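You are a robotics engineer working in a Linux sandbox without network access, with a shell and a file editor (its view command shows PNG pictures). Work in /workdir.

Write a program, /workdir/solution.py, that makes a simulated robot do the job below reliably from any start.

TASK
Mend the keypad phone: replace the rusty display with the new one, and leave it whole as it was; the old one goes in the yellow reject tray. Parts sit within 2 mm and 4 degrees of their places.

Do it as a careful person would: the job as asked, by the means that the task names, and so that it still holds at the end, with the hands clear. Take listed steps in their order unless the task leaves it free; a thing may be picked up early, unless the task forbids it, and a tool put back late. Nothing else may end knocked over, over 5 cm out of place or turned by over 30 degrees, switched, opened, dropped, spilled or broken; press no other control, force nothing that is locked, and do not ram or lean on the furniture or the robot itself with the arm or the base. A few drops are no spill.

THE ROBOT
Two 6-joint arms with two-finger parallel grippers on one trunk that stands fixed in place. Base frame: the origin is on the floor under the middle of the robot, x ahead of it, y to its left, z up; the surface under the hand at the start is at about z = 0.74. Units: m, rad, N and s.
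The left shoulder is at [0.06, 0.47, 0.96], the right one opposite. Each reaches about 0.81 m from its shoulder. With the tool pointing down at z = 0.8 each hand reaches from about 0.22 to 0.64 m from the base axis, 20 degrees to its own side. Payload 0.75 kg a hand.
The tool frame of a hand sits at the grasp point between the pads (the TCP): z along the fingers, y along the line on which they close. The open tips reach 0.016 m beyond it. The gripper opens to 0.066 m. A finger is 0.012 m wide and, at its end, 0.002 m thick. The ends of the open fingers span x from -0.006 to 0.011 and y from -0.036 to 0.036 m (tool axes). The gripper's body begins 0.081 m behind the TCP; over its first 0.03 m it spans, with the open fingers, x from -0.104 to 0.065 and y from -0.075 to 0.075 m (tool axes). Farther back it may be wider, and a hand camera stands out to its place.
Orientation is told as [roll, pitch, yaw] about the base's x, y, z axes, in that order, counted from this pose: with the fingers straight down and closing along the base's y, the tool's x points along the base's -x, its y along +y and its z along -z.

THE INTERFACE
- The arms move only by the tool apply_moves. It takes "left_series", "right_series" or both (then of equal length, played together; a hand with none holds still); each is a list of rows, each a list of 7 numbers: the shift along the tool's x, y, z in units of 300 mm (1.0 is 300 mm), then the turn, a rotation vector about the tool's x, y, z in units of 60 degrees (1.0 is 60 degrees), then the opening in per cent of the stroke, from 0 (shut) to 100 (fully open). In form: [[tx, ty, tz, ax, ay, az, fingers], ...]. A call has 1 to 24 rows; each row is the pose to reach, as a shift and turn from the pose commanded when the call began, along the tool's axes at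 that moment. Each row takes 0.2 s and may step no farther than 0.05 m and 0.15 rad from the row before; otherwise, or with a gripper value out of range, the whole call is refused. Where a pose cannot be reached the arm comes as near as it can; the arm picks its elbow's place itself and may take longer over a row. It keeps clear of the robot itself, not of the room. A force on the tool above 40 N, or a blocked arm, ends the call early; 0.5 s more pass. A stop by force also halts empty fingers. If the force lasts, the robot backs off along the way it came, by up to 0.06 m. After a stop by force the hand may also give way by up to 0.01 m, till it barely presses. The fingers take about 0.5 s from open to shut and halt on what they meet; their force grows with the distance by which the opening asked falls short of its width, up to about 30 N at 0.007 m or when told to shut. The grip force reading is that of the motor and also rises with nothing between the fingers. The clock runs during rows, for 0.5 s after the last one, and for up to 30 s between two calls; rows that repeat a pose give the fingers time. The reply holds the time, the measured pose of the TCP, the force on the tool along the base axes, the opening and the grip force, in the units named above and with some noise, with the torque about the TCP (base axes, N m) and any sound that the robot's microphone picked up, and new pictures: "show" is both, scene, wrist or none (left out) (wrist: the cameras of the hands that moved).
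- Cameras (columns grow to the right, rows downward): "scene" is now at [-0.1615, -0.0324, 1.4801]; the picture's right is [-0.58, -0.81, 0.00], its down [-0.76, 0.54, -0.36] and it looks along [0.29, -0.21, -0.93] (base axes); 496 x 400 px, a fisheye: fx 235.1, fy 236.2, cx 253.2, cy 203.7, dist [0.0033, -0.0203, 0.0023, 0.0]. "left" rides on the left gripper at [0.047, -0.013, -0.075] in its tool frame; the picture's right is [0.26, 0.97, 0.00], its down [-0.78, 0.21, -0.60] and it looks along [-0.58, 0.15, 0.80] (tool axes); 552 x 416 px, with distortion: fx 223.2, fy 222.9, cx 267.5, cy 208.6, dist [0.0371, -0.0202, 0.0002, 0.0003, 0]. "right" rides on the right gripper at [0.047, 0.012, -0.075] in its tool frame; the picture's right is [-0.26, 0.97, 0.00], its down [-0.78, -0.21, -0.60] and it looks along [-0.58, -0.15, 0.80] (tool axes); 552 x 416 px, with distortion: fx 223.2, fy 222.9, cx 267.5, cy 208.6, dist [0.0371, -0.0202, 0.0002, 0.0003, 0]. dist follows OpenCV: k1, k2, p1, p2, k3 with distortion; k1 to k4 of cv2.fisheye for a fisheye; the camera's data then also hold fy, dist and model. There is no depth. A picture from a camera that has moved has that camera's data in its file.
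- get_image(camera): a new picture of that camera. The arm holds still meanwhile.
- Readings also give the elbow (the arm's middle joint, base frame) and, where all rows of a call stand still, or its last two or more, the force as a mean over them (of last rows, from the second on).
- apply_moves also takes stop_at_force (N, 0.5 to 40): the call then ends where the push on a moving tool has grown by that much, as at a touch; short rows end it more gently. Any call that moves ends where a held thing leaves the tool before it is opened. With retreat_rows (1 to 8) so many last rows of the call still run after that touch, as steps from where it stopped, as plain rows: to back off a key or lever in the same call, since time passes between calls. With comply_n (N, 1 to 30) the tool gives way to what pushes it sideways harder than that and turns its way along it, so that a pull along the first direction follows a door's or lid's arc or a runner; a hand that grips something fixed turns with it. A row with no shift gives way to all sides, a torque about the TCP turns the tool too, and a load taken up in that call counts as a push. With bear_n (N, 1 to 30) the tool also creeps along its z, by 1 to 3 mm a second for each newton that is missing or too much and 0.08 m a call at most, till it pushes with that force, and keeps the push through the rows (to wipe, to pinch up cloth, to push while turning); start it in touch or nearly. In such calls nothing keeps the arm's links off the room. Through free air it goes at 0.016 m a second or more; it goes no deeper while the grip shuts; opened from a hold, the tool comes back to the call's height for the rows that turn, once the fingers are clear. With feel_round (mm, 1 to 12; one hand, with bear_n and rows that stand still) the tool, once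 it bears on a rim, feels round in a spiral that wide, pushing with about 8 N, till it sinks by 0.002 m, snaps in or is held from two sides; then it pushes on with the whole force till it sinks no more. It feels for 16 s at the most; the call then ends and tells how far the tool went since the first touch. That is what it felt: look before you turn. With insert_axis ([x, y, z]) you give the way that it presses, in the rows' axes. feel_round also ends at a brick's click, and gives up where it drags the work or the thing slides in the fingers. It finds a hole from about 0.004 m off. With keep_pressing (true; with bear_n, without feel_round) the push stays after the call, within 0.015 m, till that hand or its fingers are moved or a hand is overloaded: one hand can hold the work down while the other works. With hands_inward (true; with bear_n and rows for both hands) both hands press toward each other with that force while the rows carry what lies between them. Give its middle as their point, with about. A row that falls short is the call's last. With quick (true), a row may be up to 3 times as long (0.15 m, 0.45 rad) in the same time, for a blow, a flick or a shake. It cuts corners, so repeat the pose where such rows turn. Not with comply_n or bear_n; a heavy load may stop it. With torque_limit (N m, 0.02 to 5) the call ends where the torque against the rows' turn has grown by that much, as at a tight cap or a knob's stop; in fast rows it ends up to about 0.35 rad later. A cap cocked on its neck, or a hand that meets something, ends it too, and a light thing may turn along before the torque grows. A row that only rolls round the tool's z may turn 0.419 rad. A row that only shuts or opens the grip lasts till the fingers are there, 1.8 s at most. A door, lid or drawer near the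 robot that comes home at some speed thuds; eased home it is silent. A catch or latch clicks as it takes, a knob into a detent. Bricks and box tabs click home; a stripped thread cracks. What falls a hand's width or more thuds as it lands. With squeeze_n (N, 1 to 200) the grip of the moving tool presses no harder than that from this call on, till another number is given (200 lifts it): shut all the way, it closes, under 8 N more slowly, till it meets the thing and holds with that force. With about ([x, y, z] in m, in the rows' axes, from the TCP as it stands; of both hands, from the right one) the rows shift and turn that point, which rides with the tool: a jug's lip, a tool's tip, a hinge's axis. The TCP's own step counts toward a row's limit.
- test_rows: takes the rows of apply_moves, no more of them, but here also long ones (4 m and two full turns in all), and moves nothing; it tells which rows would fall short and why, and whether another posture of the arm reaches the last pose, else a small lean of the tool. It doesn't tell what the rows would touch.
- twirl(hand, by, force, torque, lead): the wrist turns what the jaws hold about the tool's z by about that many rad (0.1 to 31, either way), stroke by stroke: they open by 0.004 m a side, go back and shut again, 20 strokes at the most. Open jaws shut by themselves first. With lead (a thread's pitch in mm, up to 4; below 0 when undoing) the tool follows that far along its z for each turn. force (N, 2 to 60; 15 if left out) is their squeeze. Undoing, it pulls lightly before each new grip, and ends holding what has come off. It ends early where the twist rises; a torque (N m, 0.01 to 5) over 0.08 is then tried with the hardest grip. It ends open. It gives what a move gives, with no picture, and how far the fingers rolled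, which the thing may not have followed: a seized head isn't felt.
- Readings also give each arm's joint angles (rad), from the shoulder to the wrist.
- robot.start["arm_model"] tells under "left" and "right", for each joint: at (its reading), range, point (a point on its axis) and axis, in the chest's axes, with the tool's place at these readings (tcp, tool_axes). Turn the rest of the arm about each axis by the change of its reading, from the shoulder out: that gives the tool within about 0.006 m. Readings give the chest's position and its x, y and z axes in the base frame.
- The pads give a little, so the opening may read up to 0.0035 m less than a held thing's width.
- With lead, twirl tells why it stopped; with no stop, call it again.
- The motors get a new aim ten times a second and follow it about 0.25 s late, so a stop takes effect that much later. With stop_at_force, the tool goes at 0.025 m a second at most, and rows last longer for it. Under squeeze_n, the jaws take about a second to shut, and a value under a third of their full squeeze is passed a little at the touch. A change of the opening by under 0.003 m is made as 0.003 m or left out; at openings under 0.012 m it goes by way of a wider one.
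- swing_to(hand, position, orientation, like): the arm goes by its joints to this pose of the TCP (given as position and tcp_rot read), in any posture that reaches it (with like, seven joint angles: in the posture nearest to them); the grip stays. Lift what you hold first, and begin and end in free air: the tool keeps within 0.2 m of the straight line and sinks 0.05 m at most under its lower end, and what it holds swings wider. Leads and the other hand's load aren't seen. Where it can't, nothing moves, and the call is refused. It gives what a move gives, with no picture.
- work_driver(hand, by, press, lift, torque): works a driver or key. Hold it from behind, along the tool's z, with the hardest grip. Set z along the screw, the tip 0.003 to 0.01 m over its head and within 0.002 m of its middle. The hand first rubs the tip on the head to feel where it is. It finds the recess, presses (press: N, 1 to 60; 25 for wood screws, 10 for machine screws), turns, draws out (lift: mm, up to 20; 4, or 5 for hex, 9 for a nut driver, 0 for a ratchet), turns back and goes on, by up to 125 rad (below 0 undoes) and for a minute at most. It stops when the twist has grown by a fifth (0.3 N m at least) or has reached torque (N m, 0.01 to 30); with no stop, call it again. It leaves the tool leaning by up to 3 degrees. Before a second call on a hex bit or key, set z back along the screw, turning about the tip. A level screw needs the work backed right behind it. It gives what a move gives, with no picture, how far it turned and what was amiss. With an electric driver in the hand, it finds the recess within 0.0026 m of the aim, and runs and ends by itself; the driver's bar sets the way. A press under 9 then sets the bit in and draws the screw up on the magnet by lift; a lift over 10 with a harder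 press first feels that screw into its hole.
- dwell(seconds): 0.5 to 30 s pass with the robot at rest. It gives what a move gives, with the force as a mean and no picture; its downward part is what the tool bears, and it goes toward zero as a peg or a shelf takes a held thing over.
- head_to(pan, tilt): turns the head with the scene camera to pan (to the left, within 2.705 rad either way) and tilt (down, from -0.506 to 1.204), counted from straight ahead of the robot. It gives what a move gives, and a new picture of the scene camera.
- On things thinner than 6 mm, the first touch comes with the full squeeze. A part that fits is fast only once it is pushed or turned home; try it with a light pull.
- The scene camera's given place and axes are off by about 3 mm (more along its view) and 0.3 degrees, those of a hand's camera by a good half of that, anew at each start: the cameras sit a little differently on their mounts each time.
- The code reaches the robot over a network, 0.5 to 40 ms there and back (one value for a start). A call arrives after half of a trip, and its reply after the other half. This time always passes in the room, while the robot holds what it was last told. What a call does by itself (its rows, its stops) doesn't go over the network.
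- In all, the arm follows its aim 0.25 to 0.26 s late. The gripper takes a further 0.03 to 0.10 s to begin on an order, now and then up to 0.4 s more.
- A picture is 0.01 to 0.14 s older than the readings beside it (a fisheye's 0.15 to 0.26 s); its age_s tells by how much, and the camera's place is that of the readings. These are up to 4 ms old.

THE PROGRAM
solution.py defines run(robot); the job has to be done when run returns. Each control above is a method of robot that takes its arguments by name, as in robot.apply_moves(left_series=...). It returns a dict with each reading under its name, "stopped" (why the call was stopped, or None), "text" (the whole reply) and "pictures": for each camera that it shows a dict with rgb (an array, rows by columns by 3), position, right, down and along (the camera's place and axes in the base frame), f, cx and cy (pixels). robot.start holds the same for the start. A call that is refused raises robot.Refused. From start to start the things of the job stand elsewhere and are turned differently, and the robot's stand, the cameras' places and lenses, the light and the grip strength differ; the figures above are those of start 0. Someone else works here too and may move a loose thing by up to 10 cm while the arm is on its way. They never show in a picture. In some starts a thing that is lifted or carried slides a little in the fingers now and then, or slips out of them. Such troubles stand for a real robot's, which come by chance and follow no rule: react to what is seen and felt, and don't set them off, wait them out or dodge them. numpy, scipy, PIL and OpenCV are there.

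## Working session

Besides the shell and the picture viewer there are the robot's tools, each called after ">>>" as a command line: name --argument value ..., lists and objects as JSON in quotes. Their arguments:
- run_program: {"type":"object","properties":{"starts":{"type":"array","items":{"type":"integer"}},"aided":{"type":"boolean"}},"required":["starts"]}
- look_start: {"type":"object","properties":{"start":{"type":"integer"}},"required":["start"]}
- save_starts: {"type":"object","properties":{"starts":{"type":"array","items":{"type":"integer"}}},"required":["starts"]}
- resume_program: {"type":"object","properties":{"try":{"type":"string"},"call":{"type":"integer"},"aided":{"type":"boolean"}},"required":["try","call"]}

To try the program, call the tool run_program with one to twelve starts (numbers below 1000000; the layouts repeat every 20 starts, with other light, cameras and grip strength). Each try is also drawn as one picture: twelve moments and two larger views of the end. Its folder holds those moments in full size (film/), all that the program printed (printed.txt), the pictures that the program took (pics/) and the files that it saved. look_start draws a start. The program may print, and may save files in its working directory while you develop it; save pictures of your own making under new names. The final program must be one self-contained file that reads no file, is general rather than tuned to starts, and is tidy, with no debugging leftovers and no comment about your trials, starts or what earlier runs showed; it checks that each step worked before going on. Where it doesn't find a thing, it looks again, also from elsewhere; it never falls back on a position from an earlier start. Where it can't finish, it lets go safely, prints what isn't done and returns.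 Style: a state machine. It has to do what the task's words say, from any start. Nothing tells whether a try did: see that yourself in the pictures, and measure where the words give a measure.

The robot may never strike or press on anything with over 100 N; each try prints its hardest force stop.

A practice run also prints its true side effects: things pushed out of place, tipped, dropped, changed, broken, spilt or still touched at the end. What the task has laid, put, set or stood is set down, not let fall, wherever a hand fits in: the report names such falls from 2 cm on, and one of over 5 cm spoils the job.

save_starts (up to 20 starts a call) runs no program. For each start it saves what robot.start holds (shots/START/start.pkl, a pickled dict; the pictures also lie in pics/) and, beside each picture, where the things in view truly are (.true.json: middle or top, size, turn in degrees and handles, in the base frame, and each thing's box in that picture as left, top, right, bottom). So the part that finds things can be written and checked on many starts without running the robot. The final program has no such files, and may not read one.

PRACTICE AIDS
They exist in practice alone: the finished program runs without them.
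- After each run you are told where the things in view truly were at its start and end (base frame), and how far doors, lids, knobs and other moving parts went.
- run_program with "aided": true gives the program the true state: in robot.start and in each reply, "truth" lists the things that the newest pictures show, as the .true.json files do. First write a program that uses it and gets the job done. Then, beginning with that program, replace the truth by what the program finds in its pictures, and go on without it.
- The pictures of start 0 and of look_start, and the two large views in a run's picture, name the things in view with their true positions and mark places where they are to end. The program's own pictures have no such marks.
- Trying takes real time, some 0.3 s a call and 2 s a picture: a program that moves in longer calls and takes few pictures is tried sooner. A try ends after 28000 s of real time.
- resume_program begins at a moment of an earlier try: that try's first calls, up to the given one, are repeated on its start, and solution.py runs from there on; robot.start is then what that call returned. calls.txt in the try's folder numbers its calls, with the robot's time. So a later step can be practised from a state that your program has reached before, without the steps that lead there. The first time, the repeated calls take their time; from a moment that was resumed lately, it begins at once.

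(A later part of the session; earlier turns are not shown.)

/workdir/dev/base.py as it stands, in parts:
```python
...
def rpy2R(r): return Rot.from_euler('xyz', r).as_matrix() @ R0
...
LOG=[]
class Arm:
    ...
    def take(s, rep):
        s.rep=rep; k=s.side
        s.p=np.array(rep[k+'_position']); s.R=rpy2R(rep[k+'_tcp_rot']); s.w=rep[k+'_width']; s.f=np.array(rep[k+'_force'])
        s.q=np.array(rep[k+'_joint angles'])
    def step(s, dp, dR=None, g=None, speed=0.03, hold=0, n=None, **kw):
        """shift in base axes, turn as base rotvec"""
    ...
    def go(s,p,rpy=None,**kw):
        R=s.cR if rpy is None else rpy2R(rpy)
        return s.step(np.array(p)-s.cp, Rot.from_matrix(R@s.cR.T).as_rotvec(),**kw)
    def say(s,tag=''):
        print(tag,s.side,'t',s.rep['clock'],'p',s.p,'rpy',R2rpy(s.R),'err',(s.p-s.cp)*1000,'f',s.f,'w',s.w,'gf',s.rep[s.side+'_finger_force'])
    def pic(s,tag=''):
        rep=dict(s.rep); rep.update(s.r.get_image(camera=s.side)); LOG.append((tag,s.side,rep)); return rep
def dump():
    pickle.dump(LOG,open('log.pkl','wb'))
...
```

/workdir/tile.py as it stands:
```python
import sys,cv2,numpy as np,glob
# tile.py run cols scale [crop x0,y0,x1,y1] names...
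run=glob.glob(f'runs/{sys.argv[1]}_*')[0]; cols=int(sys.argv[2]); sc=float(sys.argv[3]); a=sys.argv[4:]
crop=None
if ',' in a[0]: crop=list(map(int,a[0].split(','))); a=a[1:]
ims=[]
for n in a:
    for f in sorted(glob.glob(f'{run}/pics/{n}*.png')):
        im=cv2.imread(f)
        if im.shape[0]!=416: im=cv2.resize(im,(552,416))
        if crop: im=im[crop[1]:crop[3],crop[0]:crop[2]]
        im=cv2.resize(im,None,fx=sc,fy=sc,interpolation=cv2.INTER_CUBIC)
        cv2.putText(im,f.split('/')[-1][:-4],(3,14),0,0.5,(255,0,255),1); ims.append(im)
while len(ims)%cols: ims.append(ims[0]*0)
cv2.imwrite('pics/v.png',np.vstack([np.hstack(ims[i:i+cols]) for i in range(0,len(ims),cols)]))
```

```bash
cd /workdir; ls runs/005_start6/pics/*.png
```

```text
runs/005_start6/pics/000_left.png
runs/005_start6/pics/000_right.png
runs/005_start6/pics/000_scene.png
runs/005_start6/pics/004_right.png
runs/005_start6/pics/006_right.png
runs/005_start6/pics/008_right.png
runs/005_start6/pics/010_right.png
runs/005_start6/pics/012_right.png
runs/005_start6/pics/015_right.png
runs/005_start6/pics/017_right.png
runs/005_start6/pics/019_right.png
runs/005_start6/pics/021_right.png
runs/005_start6/pics/024_right.png
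runs/005_start6/pics/026_right.png
runs/005_start6/pics/030_right.png
runs/005_start6/pics/032_left.png
runs/005_start6/pics/035_left.png
```

```bash
cd /workdir; python3 -c "
import cv2,numpy as np
ims=[cv2.rotate(cv2.imread(f'runs/005_start6/pics/{n}_right.png')[:230],cv2.ROTATE_180) for n in ['004','006','010','012']]
cv2.imwrite('pics/v.png',cv2.resize(np.vstack([np.hstack(ims[:2]),np.hstack(ims[2:])]),None,fx=1.7,fy=1.7,interpolation=cv2.INTER_CUBIC))"
```

```text
(no output)
```

View /workdir/pics/v.png

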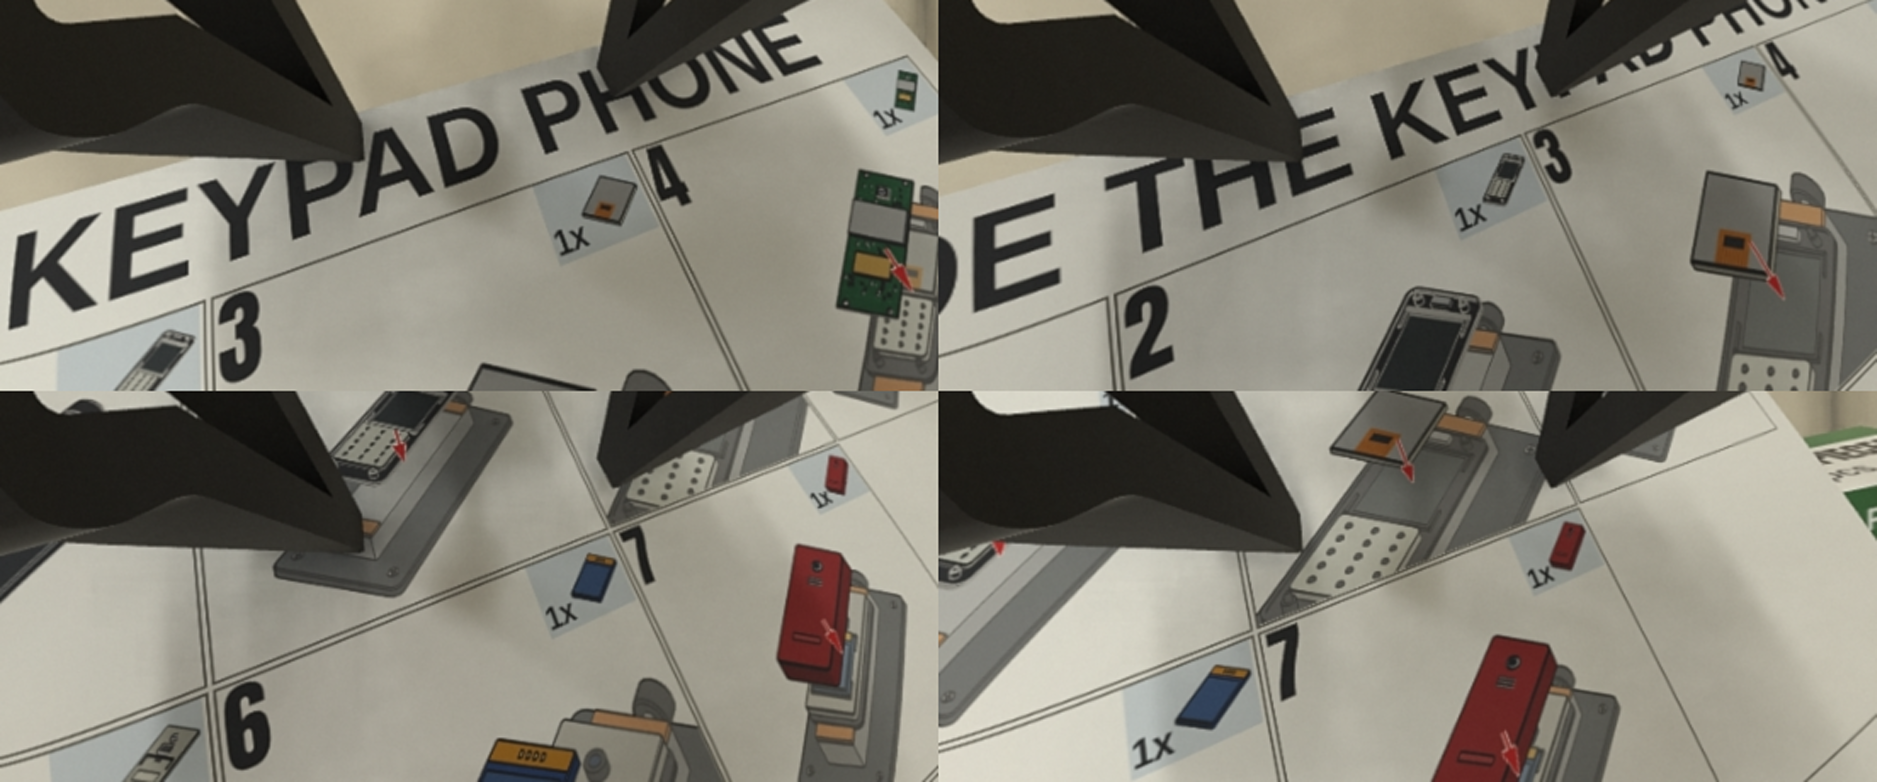

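```bash
cd /workdir; python3 - <<'E'
s=open('dev/base.py').read()
s=s.replace("""        R=s.cR if rpy is None else rpy2R(rpy)
""","""        R=s.cR if rpy is None else rpy2R(rpy)
        d=np.linalg.norm(np.array(p)-0.2*R[:,2]-[0.06,0.47 if s.side=='left' else -0.47,0.96])
        if d>0.6: raise Exception(f'out of reach {d} {p}')
""")
open('dev/base.py','w').write(s)
E
cat > dev/x1.py <<'E'
def run(robot):
    R=Arm(robot,'right'); L=Arm(robot,'left')
    L.go([0.3,0.3,1.0],[0,0,0]); L.say()
    R.go([0.40,-0.11,0.88],[0,0,0]); R.say(); R.pic('top')
    R.go([0.43,-0.11,0.83],[0,0,0]); R.say(); R.pic('top')
    R.go([0.385,-0.11,0.815],[0,0,0]); R.say(); R.pic('top')
    R.go([0.385,-0.09,0.83],[0,0,1.57]); R.say(); R.pic('side')
    R.go([0.385,-0.12,0.83],[0,-0.8,1.57]); R.say(); R.pic('side')
    R.go([0.385,-0.14,0.80],[0,-1.0,1.57]); R.say(); R.pic('side')
    R.go([0.385,-0.12,0.9],[0,0,1.57]); R.say()
    R.go([0.385,-0.12,0.9],[0,0,0]); R.say()
    R.go([0.40,-0.31,0.86],[0,0,0]); R.say(); R.pic('board')
    L.go([0.45,0.107,0.80],[0,0,0]); L.say(); rep=L.pic('disp')
    L.go([0.42,0.107,0.80],[0,-0.8,0]); L.say(); rep=L.pic('disp')
    dump()
E
cat dev/base.py dev/x1.py > solution.py
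```

```text
(no output)
```

>>> run_program --starts '[10]' --aided true

```text
start 10: the program ran to its end; ended at 24 s after 21 calls; force stops 0; side effects: none; picture: runs/006_start10/film.png
truly, at the start (base frame, m): new display middle [0.443, 0.103, 0.757], turned -95.0 degrees; front shell middle [0.385, -0.11, 0.771], turned -90.0 degrees; battery cover middle [0.385, -0.11, 0.778], turned -90.0 degrees; rejects top [0.305, 0.08, 0.744], turned -87.0 degrees; yellow reject tray middle [0.305, 0.08, 0.751], turned -87.0 degrees; parts board middle [0.443, 0.103, 0.747], turned -94.0 degrees; parts board middle [0.355, -0.31, 0.747], turned -90.0 degrees; leaflet middle [0.61, -0.123, 0.873], turned -90.0 degrees; yellow small plug middle [0.431, 0.354, 0.744], turned -90.0 degrees; yellow lead middle [0.289, 0.375, 0.742]; orange keypad phone middle [0.546, 0.328, 0.772], turned -90.0 degrees; yellow wide plug middle [0.431, 0.396, 0.744], turned -90.0 degrees; purple phone middle [0.567, 0.416, 0.772], turned -90.0 degrees
truly, at the end (base frame, m): new display middle [0.443, 0.103, 0.757], turned -95.0 degrees; front shell middle [0.385, -0.11, 0.771], turned -90.0 degrees; battery cover middle [0.385, -0.11, 0.778], turned -90.0 degrees; rejects top [0.305, 0.08, 0.744], turned -87.0 degrees; parts board middle [0.443, 0.103, 0.747], turned -94.0 degrees; parts board middle [0.355, -0.31, 0.747], turned -90.0 degrees; yellow reject tray middle [0.305, 0.08, 0.751], turned -87.0 degrees; yellow small plug middle [0.431, 0.354, 0.744], turned -90.0 degrees; orange keypad phone middle [0.546, 0.328, 0.772], turned -90.0 degrees; leaflet middle [0.61, -0.123, 0.873], turned -90.0 degrees; yellow lead middle [0.289, 0.375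, 0.742]; purple phone middle [0.567, 0.416, 0.772], turned -90.0 degrees; green phone middle [0.564, 0.504, 0.772], turned -90.0 degrees; earpieces box middle [0.75, -0.536, 0.807], turned -103.0 degrees; earpieces box middle [0.75, -0.53, 0.762], turned -96.0 degrees
 left t 2.0 p [0.3011 0.2982 1.    ] rpy [0.002 0.003 0.002] err [ 1.1 -1.8  0. ] f [ 2.1 -1.2  1.2] w 0.066 gf 0.0
 right t 3.5 p [ 0.3987 -0.1131  0.8807] rpy [-0.005  0.004  0.002] err [-1.3 -3.1  0.7] f [-2.5 -2.8 -0.1] w 0.066 gf 0.0
 right t 4.5 p [ 0.4293 -0.112   0.8313] rpy [-0.005  0.003 -0.002] err [-0.7 -2.   1.3] f [-3.3 -1.9  0.6] w 0.066 gf 0.0
 right t 5.4 p [ 0.3866 -0.1108  0.8048] rpy [-0.014  0.012  0.004] err [  1.6  -0.8 -10.2] f [ 3.   2.9 -2.7] w 0.066 gf 0.0
 right t 8.8 p [ 0.3869 -0.0933  0.8274] rpy [0.004 0.009 1.564] err [ 1.9 -3.3 -2.6] f [-2.1 -1.9 -0.3] w 0.066 gf 0.0
 right t 10.8 p [ 0.3879 -0.1177  0.8287] rpy [-0.016 -0.796  1.586] err [ 2.9  2.3 -1.3] f [ 1.   1.3 -0.9] w 0.066 gf 0.1
 right t 11.7 p [ 0.3901 -0.1361  0.8049] rpy [-0.03  -0.998  1.597] err [5.1 3.9 4.9] f [ 0.7 -0.1  0.8] w 0.066 gf 0.0
 right t 14.2 p [ 0.3848 -0.1216  0.9003] rpy [ 0.    -0.003  1.569] err [-0.2 -1.6  0.3] f [-3.5 -3.3 -0.4] w 0.066 gf 0.0
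 right t 17.5 p [ 0.3859 -0.1212  0.9011] rpy [ 0.    -0.003  0.002] err [ 0.9 -1.2  1.1] f [-2.1 -3.   0.4] w 0.066 gf 0.0
 right t 19.5 p [ 0.4013 -0.3098  0.8565] rpy [ 0.002  0.01  -0.   ] err [ 1.3  0.2 -3.5] f [ 2.6  1.4 -1. ] w 0.066 gf 0.0
 left t 22.2 p [0.4498 0.1087 0.8036] rpy [-0.003  0.002  0.   ] err [-0.2  1.7  3.6] f [-3.3  3.6  0.7] w 0.066 gf 0.1
 left t 24.2 p [0.4205 0.1061 0.7964] rpy [-0.007 -0.793  0.009] err [ 0.5 -0.9 -3.6] f [ 1.1 -1.5 -1.6] w 0.066 gf 0.0
```

```bash
cd /workdir; python3 tile.py 006 3 1.15 $(ls runs/006_start10/pics/*.png | grep -v 000_ | xargs -n1 basename | cut -c1-3)
```

```text
(no output)
```

View /workdir/pics/v.png

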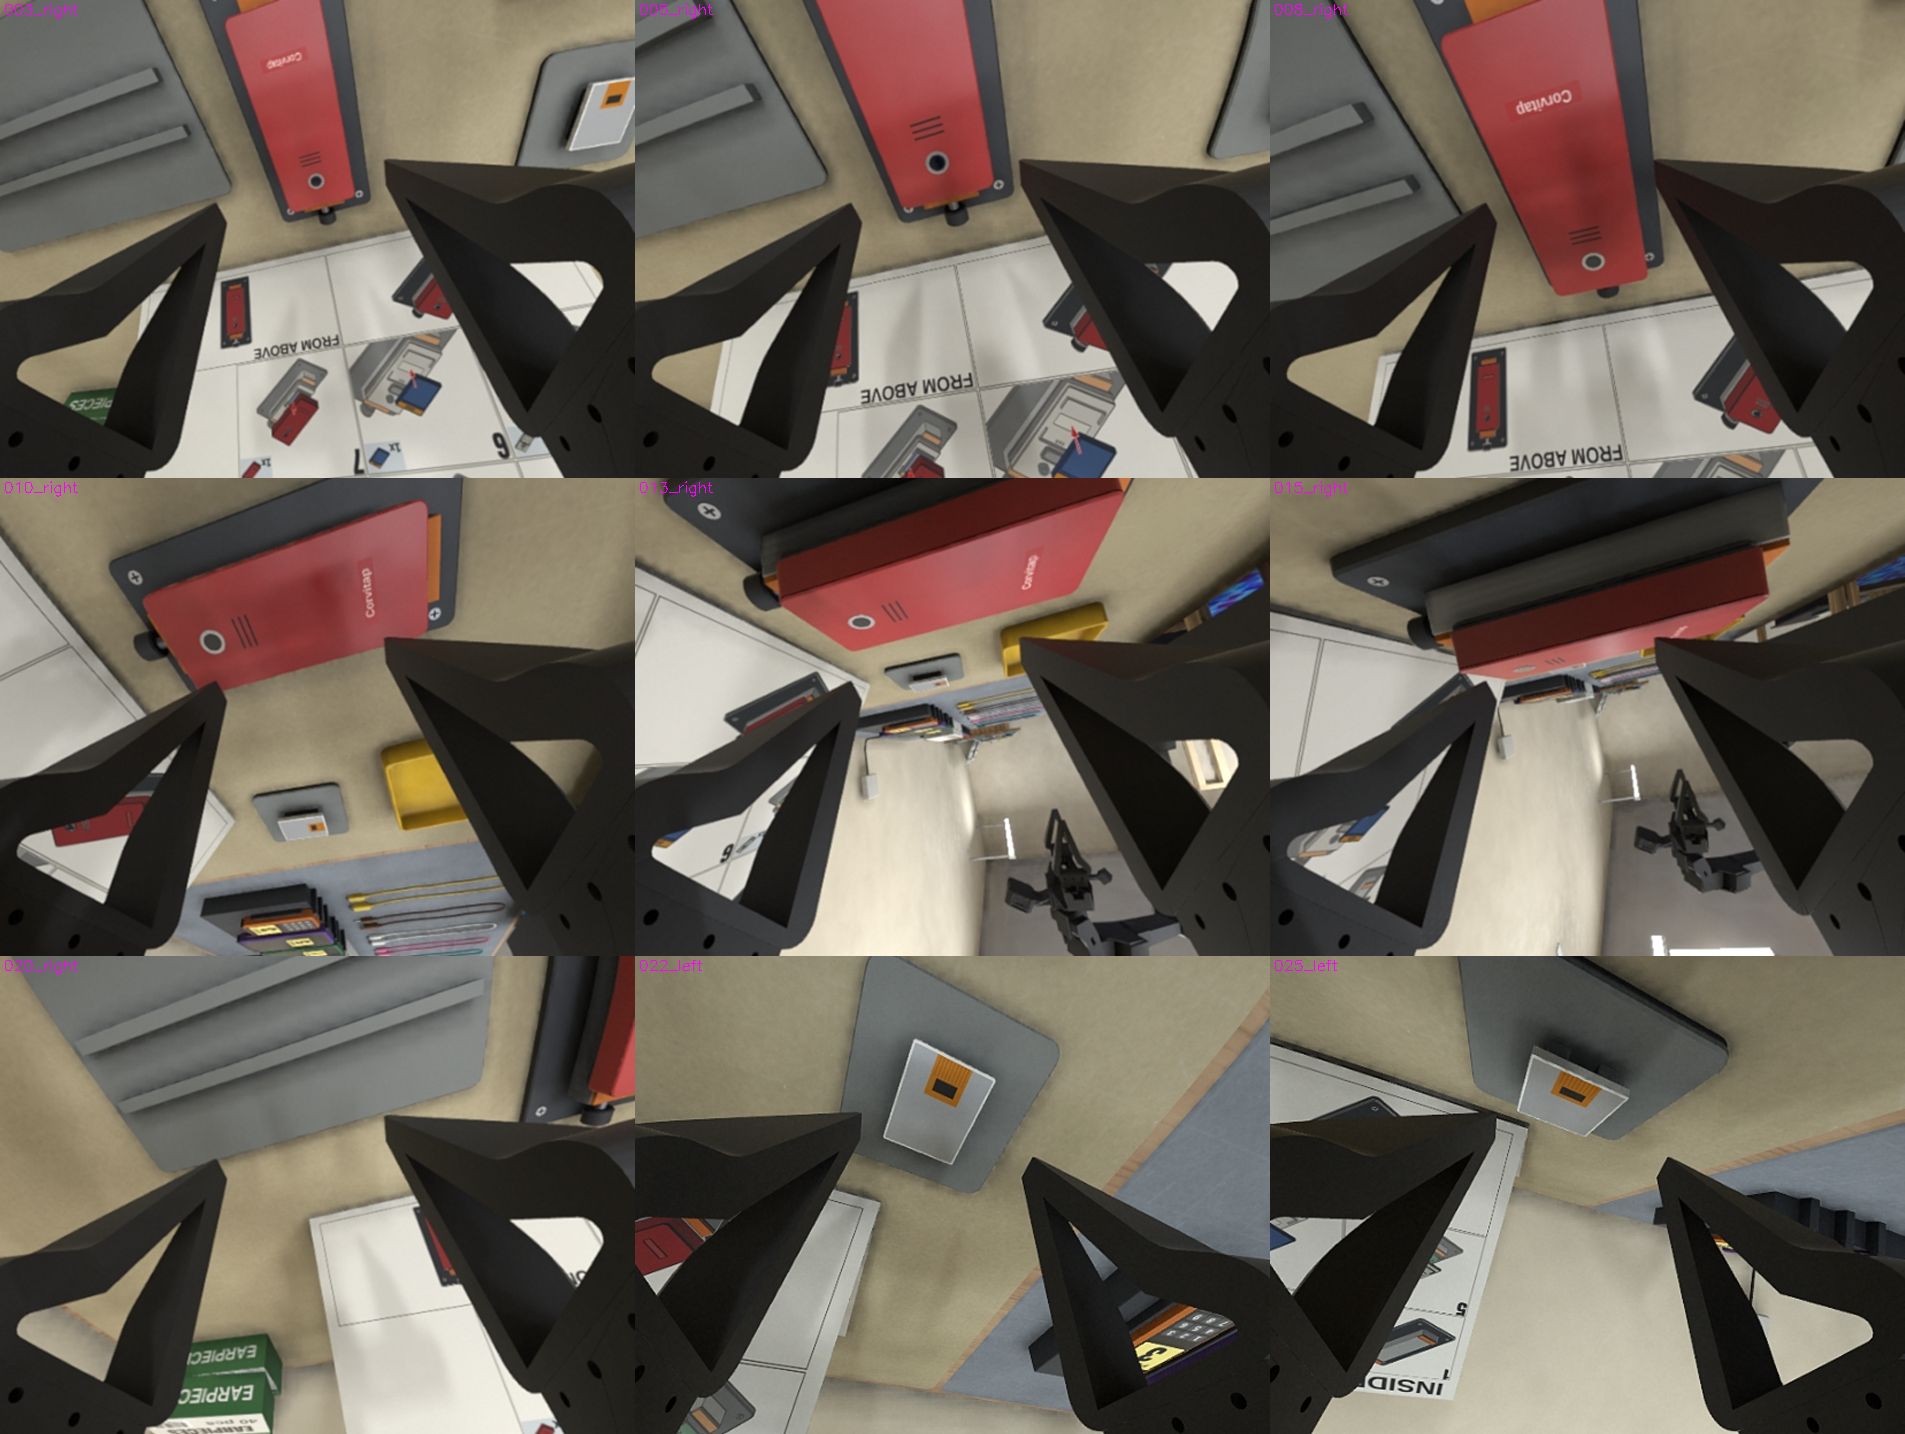

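```bash
cd /workdir; cat > dev/vis.py <<'E'
import numpy as np, cv2, pickle, glob, json
from scipy.spatial.transform import Rotation as Rot
from scipy.optimize import least_squares
np.set_printoptions(precision=4, suppress=True, linewidth=200)
R0 = np.diag([-1.0, 1.0, -1.0])
def rpy2R(r): return Rot.from_euler('xyz', r).as_matrix() @ R0
def T(R=None,p=(0,0,0)):
    M=np.eye(4); M[:3,3]=p
    if R is not None: M[:3,:3]=R
    return M
def twist(v): return T(Rot.from_rotvec(v[3:]).as_matrix(),v[:3])
def untwist(M): return np.r_[M[:3,3],Rot.from_matrix(M[:3,:3]).as_rotvec()]
inv=np.linalg.inv
def ap(M,P): return np.asarray(P)@M[:3,:3].T+M[:3,3]
def fmt(M):
    v=untwist(M); return '['+' '.join(f'{x*1000:.2f}' for x in v[:3])+' | '+' '.join(f'{np.degrees(x):.2f}' for x in v[3:])+']'
class Cam:
    def __init__(s,d):
        s.rgb=d['rgb']; s.f=d['f']; s.fy=d['fy']; s.cx=d['cx']; s.cy=d['cy']; s.k=np.array(d['dist'],float)
        R=np.array([d['right'],d['down'],d['along']]).T; U,_,V=np.linalg.svd(R)
        s.T=T(U@V,d['position']); s.K=np.array([[s.f,0,s.cx],[0,s.fy,s.cy],[0,0,1]])
    def px(s,P):
        P=np.asarray(P); z=np.maximum(P[...,2],1e-4); x=P[...,0]/z; y=P[...,1]/z; r2=x*x+y*y; k=s.k
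        rc=np.minimum(r2,3.0); g=1+k[0]*rc+k[1]*rc*rc+k[4]*rc**3
        return np.stack([s.f*(x*g+2*k[2]*x*y+k[3]*(r2+2*x*x))+s.cx, s.fy*(y*g+k[2]*(r2+2*y*y)+2*k[3]*x*y)+s.cy],-1)
    def ray(s,uv):
        n=cv2.undistortPointsIter(np.array(uv,float).reshape(-1,1,2),s.K,s.k,None,None,(3,50,1e-9)).reshape(-1,2)
        return np.c_[n,np.ones(len(n))]
    def onz(s,Tc,uv,z):
        d=s.ray(uv)@Tc[:3,:3].T; return Tc[:3,3]+d*((z-Tc[2,3])/d[:,2])[:,None]
    def top(s,Tc,z,x0,x1,y0,y1,res=0.00025):
        """picture up = +x, left=+y"""
        X,Y=np.meshgrid(np.arange(x1,x0,-res),np.arange(y1,y0,-res),indexing='ij')
        uv=s.px(ap(inv(Tc),np.stack([X,Y,X*0+z],-1))).astype(np.float32)
        return cv2.remap(s.rgb,uv[...,0],uv[...,1],cv2.INTER_CUBIC)
def grid(im,x0,x1,y0,y1,res=0.00025,step=0.01):
    im=np.ascontiguousarray(im)
    for x in np.arange(np.ceil(x0/step)*step,x1,step):
        r=int(round((x1-x)/res)); cv2.line(im,(0,r),(6,r),(0,255,255),1); cv2.putText(im,f'{x*1000:.0f}',(7,r+4),0,0.35,(0,255,255),1)
        for y in np.arange(np.ceil(y0/step)*step,y1,step):
            c=int(round((y1-y)/res)); im[max(r-1,0):r+2,c:c+1]=(0,255,255); im[r:r+1,max(c-1,0):c+2]=(0,255,255)
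    for y in np.arange(np.ceil(y0/step)*step,y1,step):
        c=int(round((y1-y)/res)); cv2.putText(im,f'{y*1000:.0f}',(c-8,10),0,0.35,(0,255,255),1)
    return im
def show(ims,cols=None,name='v'):
    cols=cols or len(ims); h=max(i.shape[0] for i in ims); w=max(i.shape[1] for i in ims)
    ims=[np.pad(i,((0,h-i.shape[0]),(0,w-i.shape[1]),(0,0))) for i in ims]
    while len(ims)%cols: ims.append(ims[0]*0)
    cv2.imwrite(f'/workdir/pics/{name}.png',np.vstack([np.hstack(ims[i:i+cols]) for i in range(0,len(ims),cols)])[...,::-1])
def load(run):
    return pickle.load(open(glob.glob(f'/workdir/runs/{run}_*')[0]+'/log.pkl','rb'))
E
cat > /tmp/a.py <<'E'
import sys; sys.path.insert(0,'/workdir/dev')
from vis import *
L=load('006'); ims=[]
def pnp(c,P,uv,T0):
    f=lambda v:np.r_[(c.px(ap(inv(T0@twist(v)),P))-uv).ravel(),v[:3]*10]
    r=least_squares(f,np.zeros(6)); print(r.fun); return T0@twist(r.x)
P=np.array([[-.058,-.025,.7855],[-.058,.025,.7855],[.058,.025,.7855],[.058,-.025,.7855]])
for i,uv in [(0,np.array([[224,19],[322,-8],[354,200],[290,212]])/1.15),(3,np.array([[425,498-478],[426,626-478],[197,692-478],[143,595-478]])/1.15)]:
    c=Cam(L[i][2]['pictures']['right']); T0=T(p=[-.385,.11,0])@c.T
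    Tc=pnp(c,P,uv,T0); print(fmt(inv(T0)@Tc))
    for z in [0.746,0.7855]:
        ims.append(grid(c.top(Tc,z,-.1,.1,-.05,.05),-.1,.1,-.05,.05))
show(ims)
E
python3 /tmp/a.py
```

```text
[ 1.012   1.9202  0.3561 -1.9844 -1.1253 -0.7285 -0.9886  0.9808 -0.0141 -0.0625 -0.0561]
[-1.41 -6.25 -5.61 | -0.81 2.01 -0.10]
[-1.0522 -1.2754 -0.9531  2.8468  4.47    1.6674 -1.5026 -2.3449 -0.0423  0.069   0.0022]
[-4.23 6.90 0.22 | 1.86 3.00 2.47]
```

View /workdir/pics/v.png

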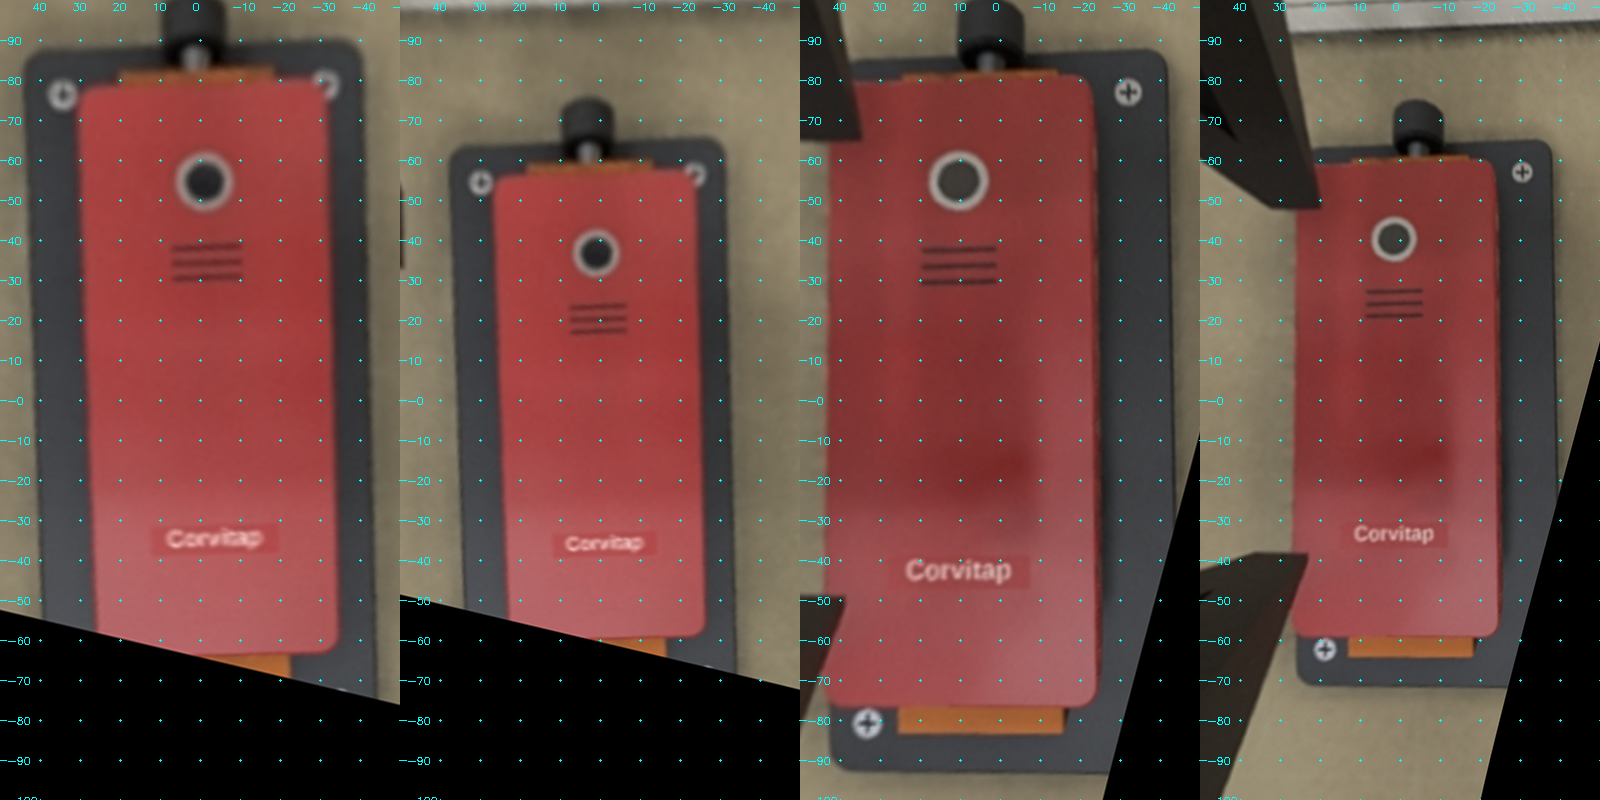

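```bash
cd /workdir; cat > dev/trk.py <<'E'
from vis import *
from scipy.ndimage import gaussian_filter1d
COL=dict(bright=(.33,.34,.33),dark=(-.33,-.34,-.33),red=(1,-.5,-.5),green=(-.8,1,-.2),blue=(-1,0,1),orange=(1,0,-1),yellow=(.5,.5,-1),
         notred=(-1,.5,.5),any=(0,0,0))
# an edge set is an array with rows: point(3) tangent(3) outward(3) colour(3) facing(3) group(1)
def seg(a,b,out,col,step=0.002,face=(0,0,0),grp=0,n=None):
    a=np.array(a,float);b=np.array(b,float); L=np.linalg.norm(b-a); n=n or max(1,int(round(L/step)))
    t=(np.arange(n)+.5)/n
    return np.c_[a+t[:,None]*(b-a),np.tile(np.r_[(b-a)/L,out,COL[col],face,grp],(n,1))]
def circ(c,r,col,n=12,a0=0,a1=2*np.pi,grp=0):
    t=a0+(np.arange(n)+.5)/n*(a1-a0); o=np.c_[np.cos(t),np.sin(t),0*t]
    return np.c_[np.array(c)+r*o,-o[:,1],o[:,0],0*t,o,np.tile(np.r_[COL[col],0,0,0,grp],(n,1))]
def rect(x0,x1,y0,y1,z,col,r=0.001,step=0.002,grp=0,nx=None,ny=None,sides='nfrl'):
    E=dict(n=((x0,y0+r,z),(x0,y1-r,z),(-1,0,0),ny),f=((x1,y0+r,z),(x1,y1-r,z),(1,0,0),ny),r=((x0+r,y0,z),(x1-r,y0,z),(0,-1,0),nx),l=((x0+r,y1,z),(x1-r,y1,z),(0,1,0),nx))
    return np.vstack([seg(*E[k][:3],col,step,grp=grp,n=E[k][3]) for k in sides])
def slab(x0,x1,y0,y1,z0,z1,col,r=0.001,**kw):
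    """silhouette of a box seen from above: the foot of the faces that are seen, the top of the others"""
    a=rect(x0,x1,y0,y1,z0,col,r,**kw); a[:,12:15]=a[:,6:9]
    b=rect(x0,x1,y0,y1,z1,col,r,**kw); b[:,12:15]=-b[:,6:9]
    return np.vstack([a,b])
def blocked(P,eye,box,margin=0.0):
    lo=np.array(box[0::2])-margin; hi=np.array(box[1::2])+margin; d=eye-P; d[np.abs(d)<1e-9]=1e-9
    a=(lo-P)/d; b=(hi-P)/d; t0=np.minimum(a,b).max(1); t1=np.maximum(a,b).min(1)
    return (t0<t1)&(t1>0.01)&(t0<1)
def visible(c,E,Tb,boxes=(),mask=None):
    """Tb: body in camera; boxes: (T body in camera, box, margin)"""
    eye=inv(Tb)[:3,3]; v=eye-E[:,:3]; v/=np.linalg.norm(v,axis=1)[:,None]
    ok=((E[:,12:15]*v).sum(1)>=0)
    Pc=ap(Tb,E[:,:3]); uv=c.px(Pc); h,w=c.rgb.shape[:2]
    ok&=(Pc[:,2]>0.01)&(uv[:,0]>3)&(uv[:,0]<w-4)&(uv[:,1]>3)&(uv[:,1]<h-4)
    for To,box,m in boxes:
        Ti=inv(To); ok&=~blocked(ap(Ti,Pc),Ti[:3,3],box,m)
    if mask is not None:
        i=np.clip(uv.round().astype(int),0,[w-1,h-1]); ok&=~mask[i[:,1],i[:,0]]
    return ok
def profile(c,E,Tb,rng):
    uv=c.px(ap(Tb,E[:,:3])); t=c.px(ap(Tb,E[:,:3]+E[:,3:6]*1e-4))-uv; t/=np.linalg.norm(t,axis=1)[:,None]
    o=c.px(ap(Tb,E[:,:3]+E[:,6:9]*1e-4))-uv; n=np.c_[t[:,1],-t[:,0]]; n*=np.sign((n*o).sum(1))[:,None]
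    s=np.arange(-rng-2,rng+2.01,.5)
    if not hasattr(c,'img'): c.img=c.rgb.astype(np.float32)
    pr=0
    for k in (-1.2,0,1.2):
        g=(uv[:,None]+n[:,None]*s[None,:,None]+k*t[:,None]).astype(np.float32)
        pr=pr+cv2.remap(c.img,g[...,0],g[...,1],cv2.INTER_LINEAR,borderMode=cv2.BORDER_REPLICATE)/3
    d=-gaussian_filter1d(pr,1.4,axis=1,order=1,mode='nearest')*2
    r=(d*E[:,None,9:12]).sum(2); anyc=~E[:,9:12].any(1)
    r[anyc]=np.sqrt((d[anyc]**2).mean(2))
    return uv,n,s,r
def measure(c,E,Tb,rng,thr=2.5):
    uv,n,s,r=profile(c,E,Tb,rng)
    pk=np.zeros(r.shape,bool); pk[:,1:-1]=(r[:,1:-1]>=r[:,:-2])&(r[:,1:-1]>r[:,2:])
    sc=np.where(pk&(r>thr)&(np.abs(s)<=rng),np.sqrt(np.maximum(r,0))*np.exp(-0.5*(s/(0.8*rng))**2),0)
    j=np.clip(sc.argmax(1),1,len(s)-2); i=np.arange(len(E)); ok=sc[i,j]>0
    a,b,d=r[i,j-1],r[i,j],r[i,j+1]; off=s[j]+.5*np.clip(.5*(a-d)/np.minimum(a-2*b+d,-1e-6),-.5,.5)
    return uv+n*off[:,None],n,ok*np.clip(b/12,0.2,1),b
def track(c,E,T0,sig,boxes=(),mask=None,rngs=(10,6,4,2.5,2),own=(),Tinit=None):
    """pose of a body in the camera; sig: prior spread (body axes)"""
    x=np.zeros(6) if Tinit is None else untwist(inv(T0)@Tinit); sig=np.array(sig)
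    for rng in rngs:
        Tb=T0@twist(x); v=visible(c,E,Tb,list(boxes)+[(Tb,b,m) for b,m in own],mask); Ev=E[v]
        q,n,w,_=measure(c,Ev,Tb,rng)
        res=lambda x:((c.px(ap(T0@twist(x),Ev[:,:3]))-q)*n).sum(1)
        for it in range(4):
            r=res(x); J=np.stack([(res(x+d)-r)/1e-6 for d in np.eye(6)*1e-6],1)
            k=max(0.5,rng/(2+it)); W=w/(1+(r/k)**2)**2/(max(rng/3,1)**2)
            H=J.T@(J*W[:,None])+np.diag(sig**-2.); x=x-np.linalg.solve(H,J.T@(W*r)+x/sig**2)
    r=res(x)
    return T0@twist(x),dict(E=Ev,q=q,n=n,w=w,r=r,good=((np.abs(r)<1)&(w>0)).mean() if len(r) else 0,cov=inv(H),v=v)
def overlay(c,items,sc=2):
    im=cv2.resize(c.rgb,None,fx=sc,fy=sc,interpolation=cv2.INTER_CUBIC)
    for Tb,info in items:
        uv=c.px(ap(Tb,info['E'][:,:3]))
        for p,r,w in zip(uv,info['r'],info['w']):
            col=(0,0,255) if w==0 else (0,255,0) if abs(r)<.5 else (255,255,0) if abs(r)<1 else (255,0,255)
            cv2.circle(im,tuple(int(round(a*16)) for a in (p+.5)*sc-.5),16,col,-1,cv2.LINE_AA,4)
    return im
def darkmask(c):
    g=cv2.GaussianBlur(c.rgb.max(2),(0,0),1.5); m=(g<0.3*np.percentile(g,70)).astype(np.uint8); m[:125]=0
    m=cv2.morphologyEx(m,cv2.MORPH_OPEN,np.ones((5,5),np.uint8))
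    return cv2.dilate(m,np.ones((11,11),np.uint8))>0
def bundle(views,model,d0,free,rngs=(4,3,2,2,1.5),dsig=0.002):
    """views: list of dict(c,T,mask,key). model(d,key)->(E,own boxes). fits all poses and the free dims"""
    d=dict(d0); 
    for rng in rngs:
        M=[]
        for v in views:
            E,own=model(d,v.get('key')); ok=visible(v['c'],E,v['T'],[(v['T'],b,m) for b,m in own]+v.get('boxes',[]),v.get('mask'))
            q,n,w,b=measure(v['c'],E[ok],v['T'],rng); M.append((ok,q,n,w))
        for it in range(3):
            H=np.diag(np.ones(len(free))/dsig**2); g=np.array([(d[k]-d0[k])/dsig**2 for k in free]); S=[]
            keys=set(v.get('key') for v in views)
            Es={key:[model(d,key)[0]]+[model({**d,k:d[k]+1e-6},key)[0] for k in free] for key in keys}
            for v,(ok,q,n,w) in zip(views,M):
                EE=Es[v.get('key')]
                f=lambda E,Tb:((v['c'].px(ap(Tb,E[ok,:3]))-q)*n).sum(1)
                r=f(EE[0],v['T']); W=w/(1+(r/max(.5,rng/(2+it)))**2)**2
                A=np.stack([(f(EE[0],v['T']@twist(e))-r)/1e-6 for e in np.eye(6)*1e-6],1)
                B=np.stack([(f(E,v['T'])-r)/1e-6 for E in EE[1:]],1) if free else np.zeros((len(r),0))
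                Ai=inv(A.T@(A*W[:,None])+np.diag([1e4]*3+[1e2]*3)); AB=A.T@(B*W[:,None]); Ar=A.T@(W*r)
                H+=B.T@(B*W[:,None])-AB.T@Ai@AB; g=g+B.T@(W*r)-AB.T@Ai@Ar; S.append((Ai,AB,Ar))
                v['info']=dict(E=EE[0][ok],r=r,w=w)
            dx=-np.linalg.solve(H,g) if free else np.zeros(0)
            for k,x in zip(free,dx): d[k]+=x
            for v,(Ai,AB,Ar) in zip(views,S): v['T']=v['T']@twist(-Ai@(Ar+AB@dx))
    sd=np.sqrt(np.diag(inv(H))) if free else []
    print(' '.join(f'{k}={d[k]*1000:.2f}({s*1000:.2f})' for k,s in zip(free,sd)))
    print('good',[round(float(((np.abs(v['info']['r'])<.7)&(v['info']['w']>0)).mean()),2) for v in views])
    return d
E
cat > /tmp/a.py <<'E'
import sys; sys.path.insert(0,'/workdir/dev')
from trk import *
L=load('006'); ims=[]
# z counted from the table
d0=dict(px0=-.090,px1=.090,py=.042,pz=.006,sx0=-.08,sx1=.08,sy=.033,sr=.0033,cz=.0455,cz0=.030,lx=.040,lr=.0055,cy=.025)
def model(d,key=None):
    E=[slab(d['px0'],d['px1'],-d['py'],d['py'],0,d['pz'],'dark',.007,nx=60,ny=26),
       slab(-.058,.058,-d['cy'],d['cy'],d['cz0'],d['cz'],'red',.005,nx=50,ny=20),circ((d['lx'],0,d['cz']),d['lr'],'notred',16)]
    E+=[circ((x,y,d['pz']),d['sr'],'bright') for x in (d['sx0'],d['sx1']) for y in (-d['sy'],d['sy'])]
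    return np.vstack(E)
def model2(d,key=None):
    return model(d),[((-.057,.057,-.024,.024,.031,.045),0),((-.07,.07,-.019,.019,.007,.03),0),((.07,.092,-.008,.008,.02,.036),0)]
views=[]
for i in range(6):
    c=Cam(L[i][2]['pictures']['right']); T0=inv(c.T)@T(p=[.385,-.11,.74]); m=darkmask(c)
    E,own=model2(d0)
    Tb,info=track(c,E,T0,[.01]*3+[.06]*3,mask=m,own=own,rngs=(20,14,10,6,4,3))
    views.append(dict(c=c,T=Tb,mask=m,T0=T0))
d=bundle(views,model2,d0,list(d0))
for v in views: print(fmt(inv(v['T'])@v['T0']))
show([overlay(v['c'],[(v['T'],v['info'])],1.15)[:300] for v in views],3)
E
python3 /tmp/a.py
```

```text
px0=-90.17(0.50) px1=89.29(0.42) py=42.37(0.12) pz=5.77(0.47) sx0=-78.27(0.48) sx1=78.07(0.38) sy=32.70(0.19) sr=3.39(0.12) cz=45.99(0.48) cz0=29.98(0.30) lx=38.41(0.18) lr=5.53(0.09) cy=25.02(0.06)
good [0.92, 0.98, 0.98, 0.61, 0.89, 0.85]
[-2.64 7.10 1.79 | 2.07 0.19 -0.44]
[-1.14 6.32 1.95 | 2.08 0.18 -0.55]
[0.14 5.48 1.91 | 2.06 0.54 -0.80]
[-6.08 2.73 -0.24 | 0.70 2.65 -0.79]
[3.76 -4.47 2.24 | 0.50 -0.50 -1.63]
[5.15 -6.33 1.45 | -0.21 -0.23 -1.52]
```

View /workdir/pics/v.png

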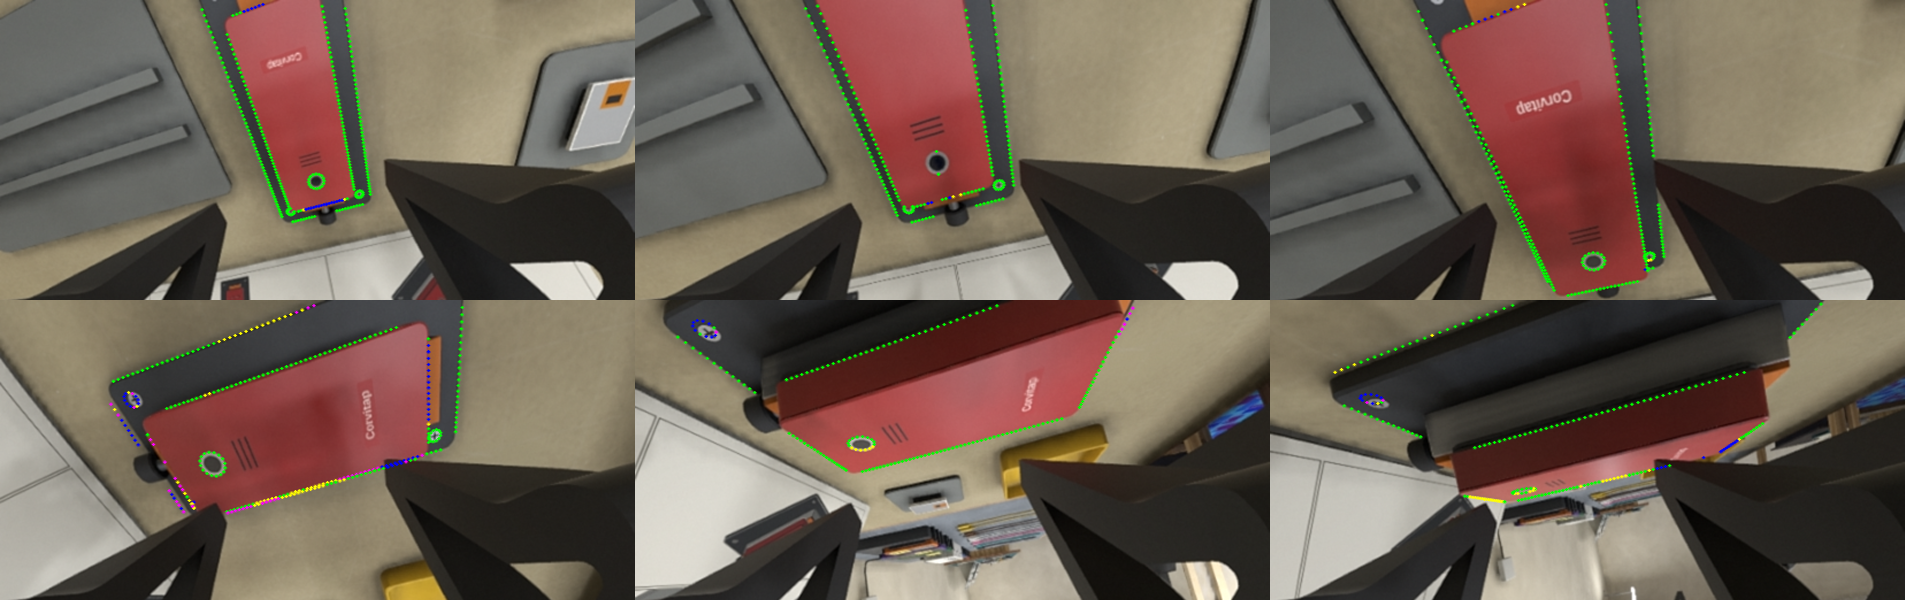

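```bash
cd /workdir; cat > dev/x1.py <<'E'
def run(robot):
    R=Arm(robot,'right'); L=Arm(robot,'left')
    L.go([0.3,0.3,1.0],[0,0,0])
    P=np.array([0.40,-0.11,0.835])
    rep=robot.swing_to(hand='right',position=list(P),orientation=[0,0,0]); R.take(rep); R.cp=P.copy(); R.cR=R0.copy(); R.say(); print(rep['text'])
    def rec(pic=False):
        rep=R.pic('t') if pic else R.rep
        LOG.append(('s',R.cp.copy(),R.cR.copy(),rep))
    rec(True)
    for ax in range(6):
        for i,d in enumerate([1]*5+[-1]*10+[1]*5):
            v=np.zeros(6); v[ax]=d*(0.003 if ax==2 else 0.002 if ax<3 else 0.008)
            R.step(v[:3],v[3:]); rec(i%5==4)
    for i in range(4):
        R.step([0,0,0],hold=2); rec()
    dump()
E
cat dev/base.py dev/x1.py > solution.py
```

```text
(no output)
```

>>> run_program --starts '[10]'

```text
start 10: the program ran to its end; ended at 97 s after 151 calls; force stops 0; side effects: none; picture: runs/007_start10/film.png
truly, at the start (base frame, m): new display middle [0.443, 0.103, 0.757], turned -95.0 degrees; front shell middle [0.385, -0.11, 0.771], turned -90.0 degrees; battery cover middle [0.385, -0.11, 0.778], turned -90.0 degrees; rejects top [0.305, 0.08, 0.744], turned -87.0 degrees; yellow reject tray middle [0.305, 0.08, 0.751], turned -87.0 degrees; parts board middle [0.443, 0.103, 0.747], turned -94.0 degrees; parts board middle [0.355, -0.31, 0.747], turned -90.0 degrees; leaflet middle [0.61, -0.123, 0.873], turned -90.0 degrees; yellow small plug middle [0.431, 0.354, 0.744], turned -90.0 degrees; yellow lead middle [0.289, 0.375, 0.742]; orange keypad phone middle [0.546, 0.328, 0.772], turned -90.0 degrees; yellow wide plug middle [0.431, 0.396, 0.744], turned -90.0 degrees; purple phone middle [0.567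, 0.416, 0.772], turned -90.0 degrees
truly, at the end (base frame, m): new display middle [0.443, 0.103, 0.757], turned -95.0 degrees; front shell middle [0.385, -0.11, 0.771], turned -90.0 degrees; battery cover middle [0.385, -0.11, 0.778], turned -90.0 degrees; rejects top [0.305, 0.08, 0.744], turned -87.0 degrees; leaflet middle [0.61, -0.123, 0.873], turned -90.0 degrees; parts board middle [0.355, -0.31, 0.747], turned -90.0 degrees; yellow reject tray middle [0.305, 0.08, 0.751], turned -87.0 degrees; parts board middle [0.443, 0.103, 0.747], turned -94.0 degrees; yellow lead middle [0.289, 0.375, 0.742]; yellow small plug middle [0.431, 0.354, 0.744], turned -90.0 degrees; yellow wide plug middle [0.431, 0.396, 0.744], turned -90.0 degrees; brown pin plug middle [0.435, 0.472, 0.744], turned -90.0 degrees; orange keypad phone middle [0.546, 0.328, 0.772], turned -90.0 degrees; purple phone middle [0.567, 0.416, 0.772], turned -90.0 degrees; green phone middle [0.564, 0.504, 0.772], turned -90.0 degrees
 right t 3.2 p [ 0.3956 -0.1152  0.8283] rpy [-0.018  0.016  0.003] err [-4.4 -5.2 -6.7] f [-2.6 -2.1  1.1] w 0.066 gf 0.2
clock: 3.2
left_position: [0.3006, 0.2986, 0.9995]
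left_tcp_rot: [0.0, 0.001, -0.003]
left_force: [1.8, -1.3, 0.9]
left_wrist_torque: [0.04, 0.03, 0.03]
left_width: 0.066
left_finger_force: 0.1
left_joint angles: [0.618, -0.185, 0.0, 1.981, 0.002, 1.349, 0.613]
left_elbow: [0.0629, 0.468, 1.266]
right_position: [0.3956, -0.1152, 0.8283]
right_tcp_rot: [-0.018, 0.016, 0.003]
right_force: [-2.6, -2.1, 1.1]
right_wrist_torque: [-0.05, 0.05, -0.01]
right_width: 0.066
right_finger_force: 0.2
right_joint angles: [0.813, 0.637, 0.0, 1.408, 0.0, 1.119, 0.808]
right_elbow: [0.216, -0.306, 1.166]
chest position: [-0.0003, 0.0, 0.96]
chest axes: [[1.0, 0.0, 0.0], [0.0, 1.0, 0.0], [0.0, 0.0, 1.0]]
head pan, tilt: [-0.031, 0.579]
```

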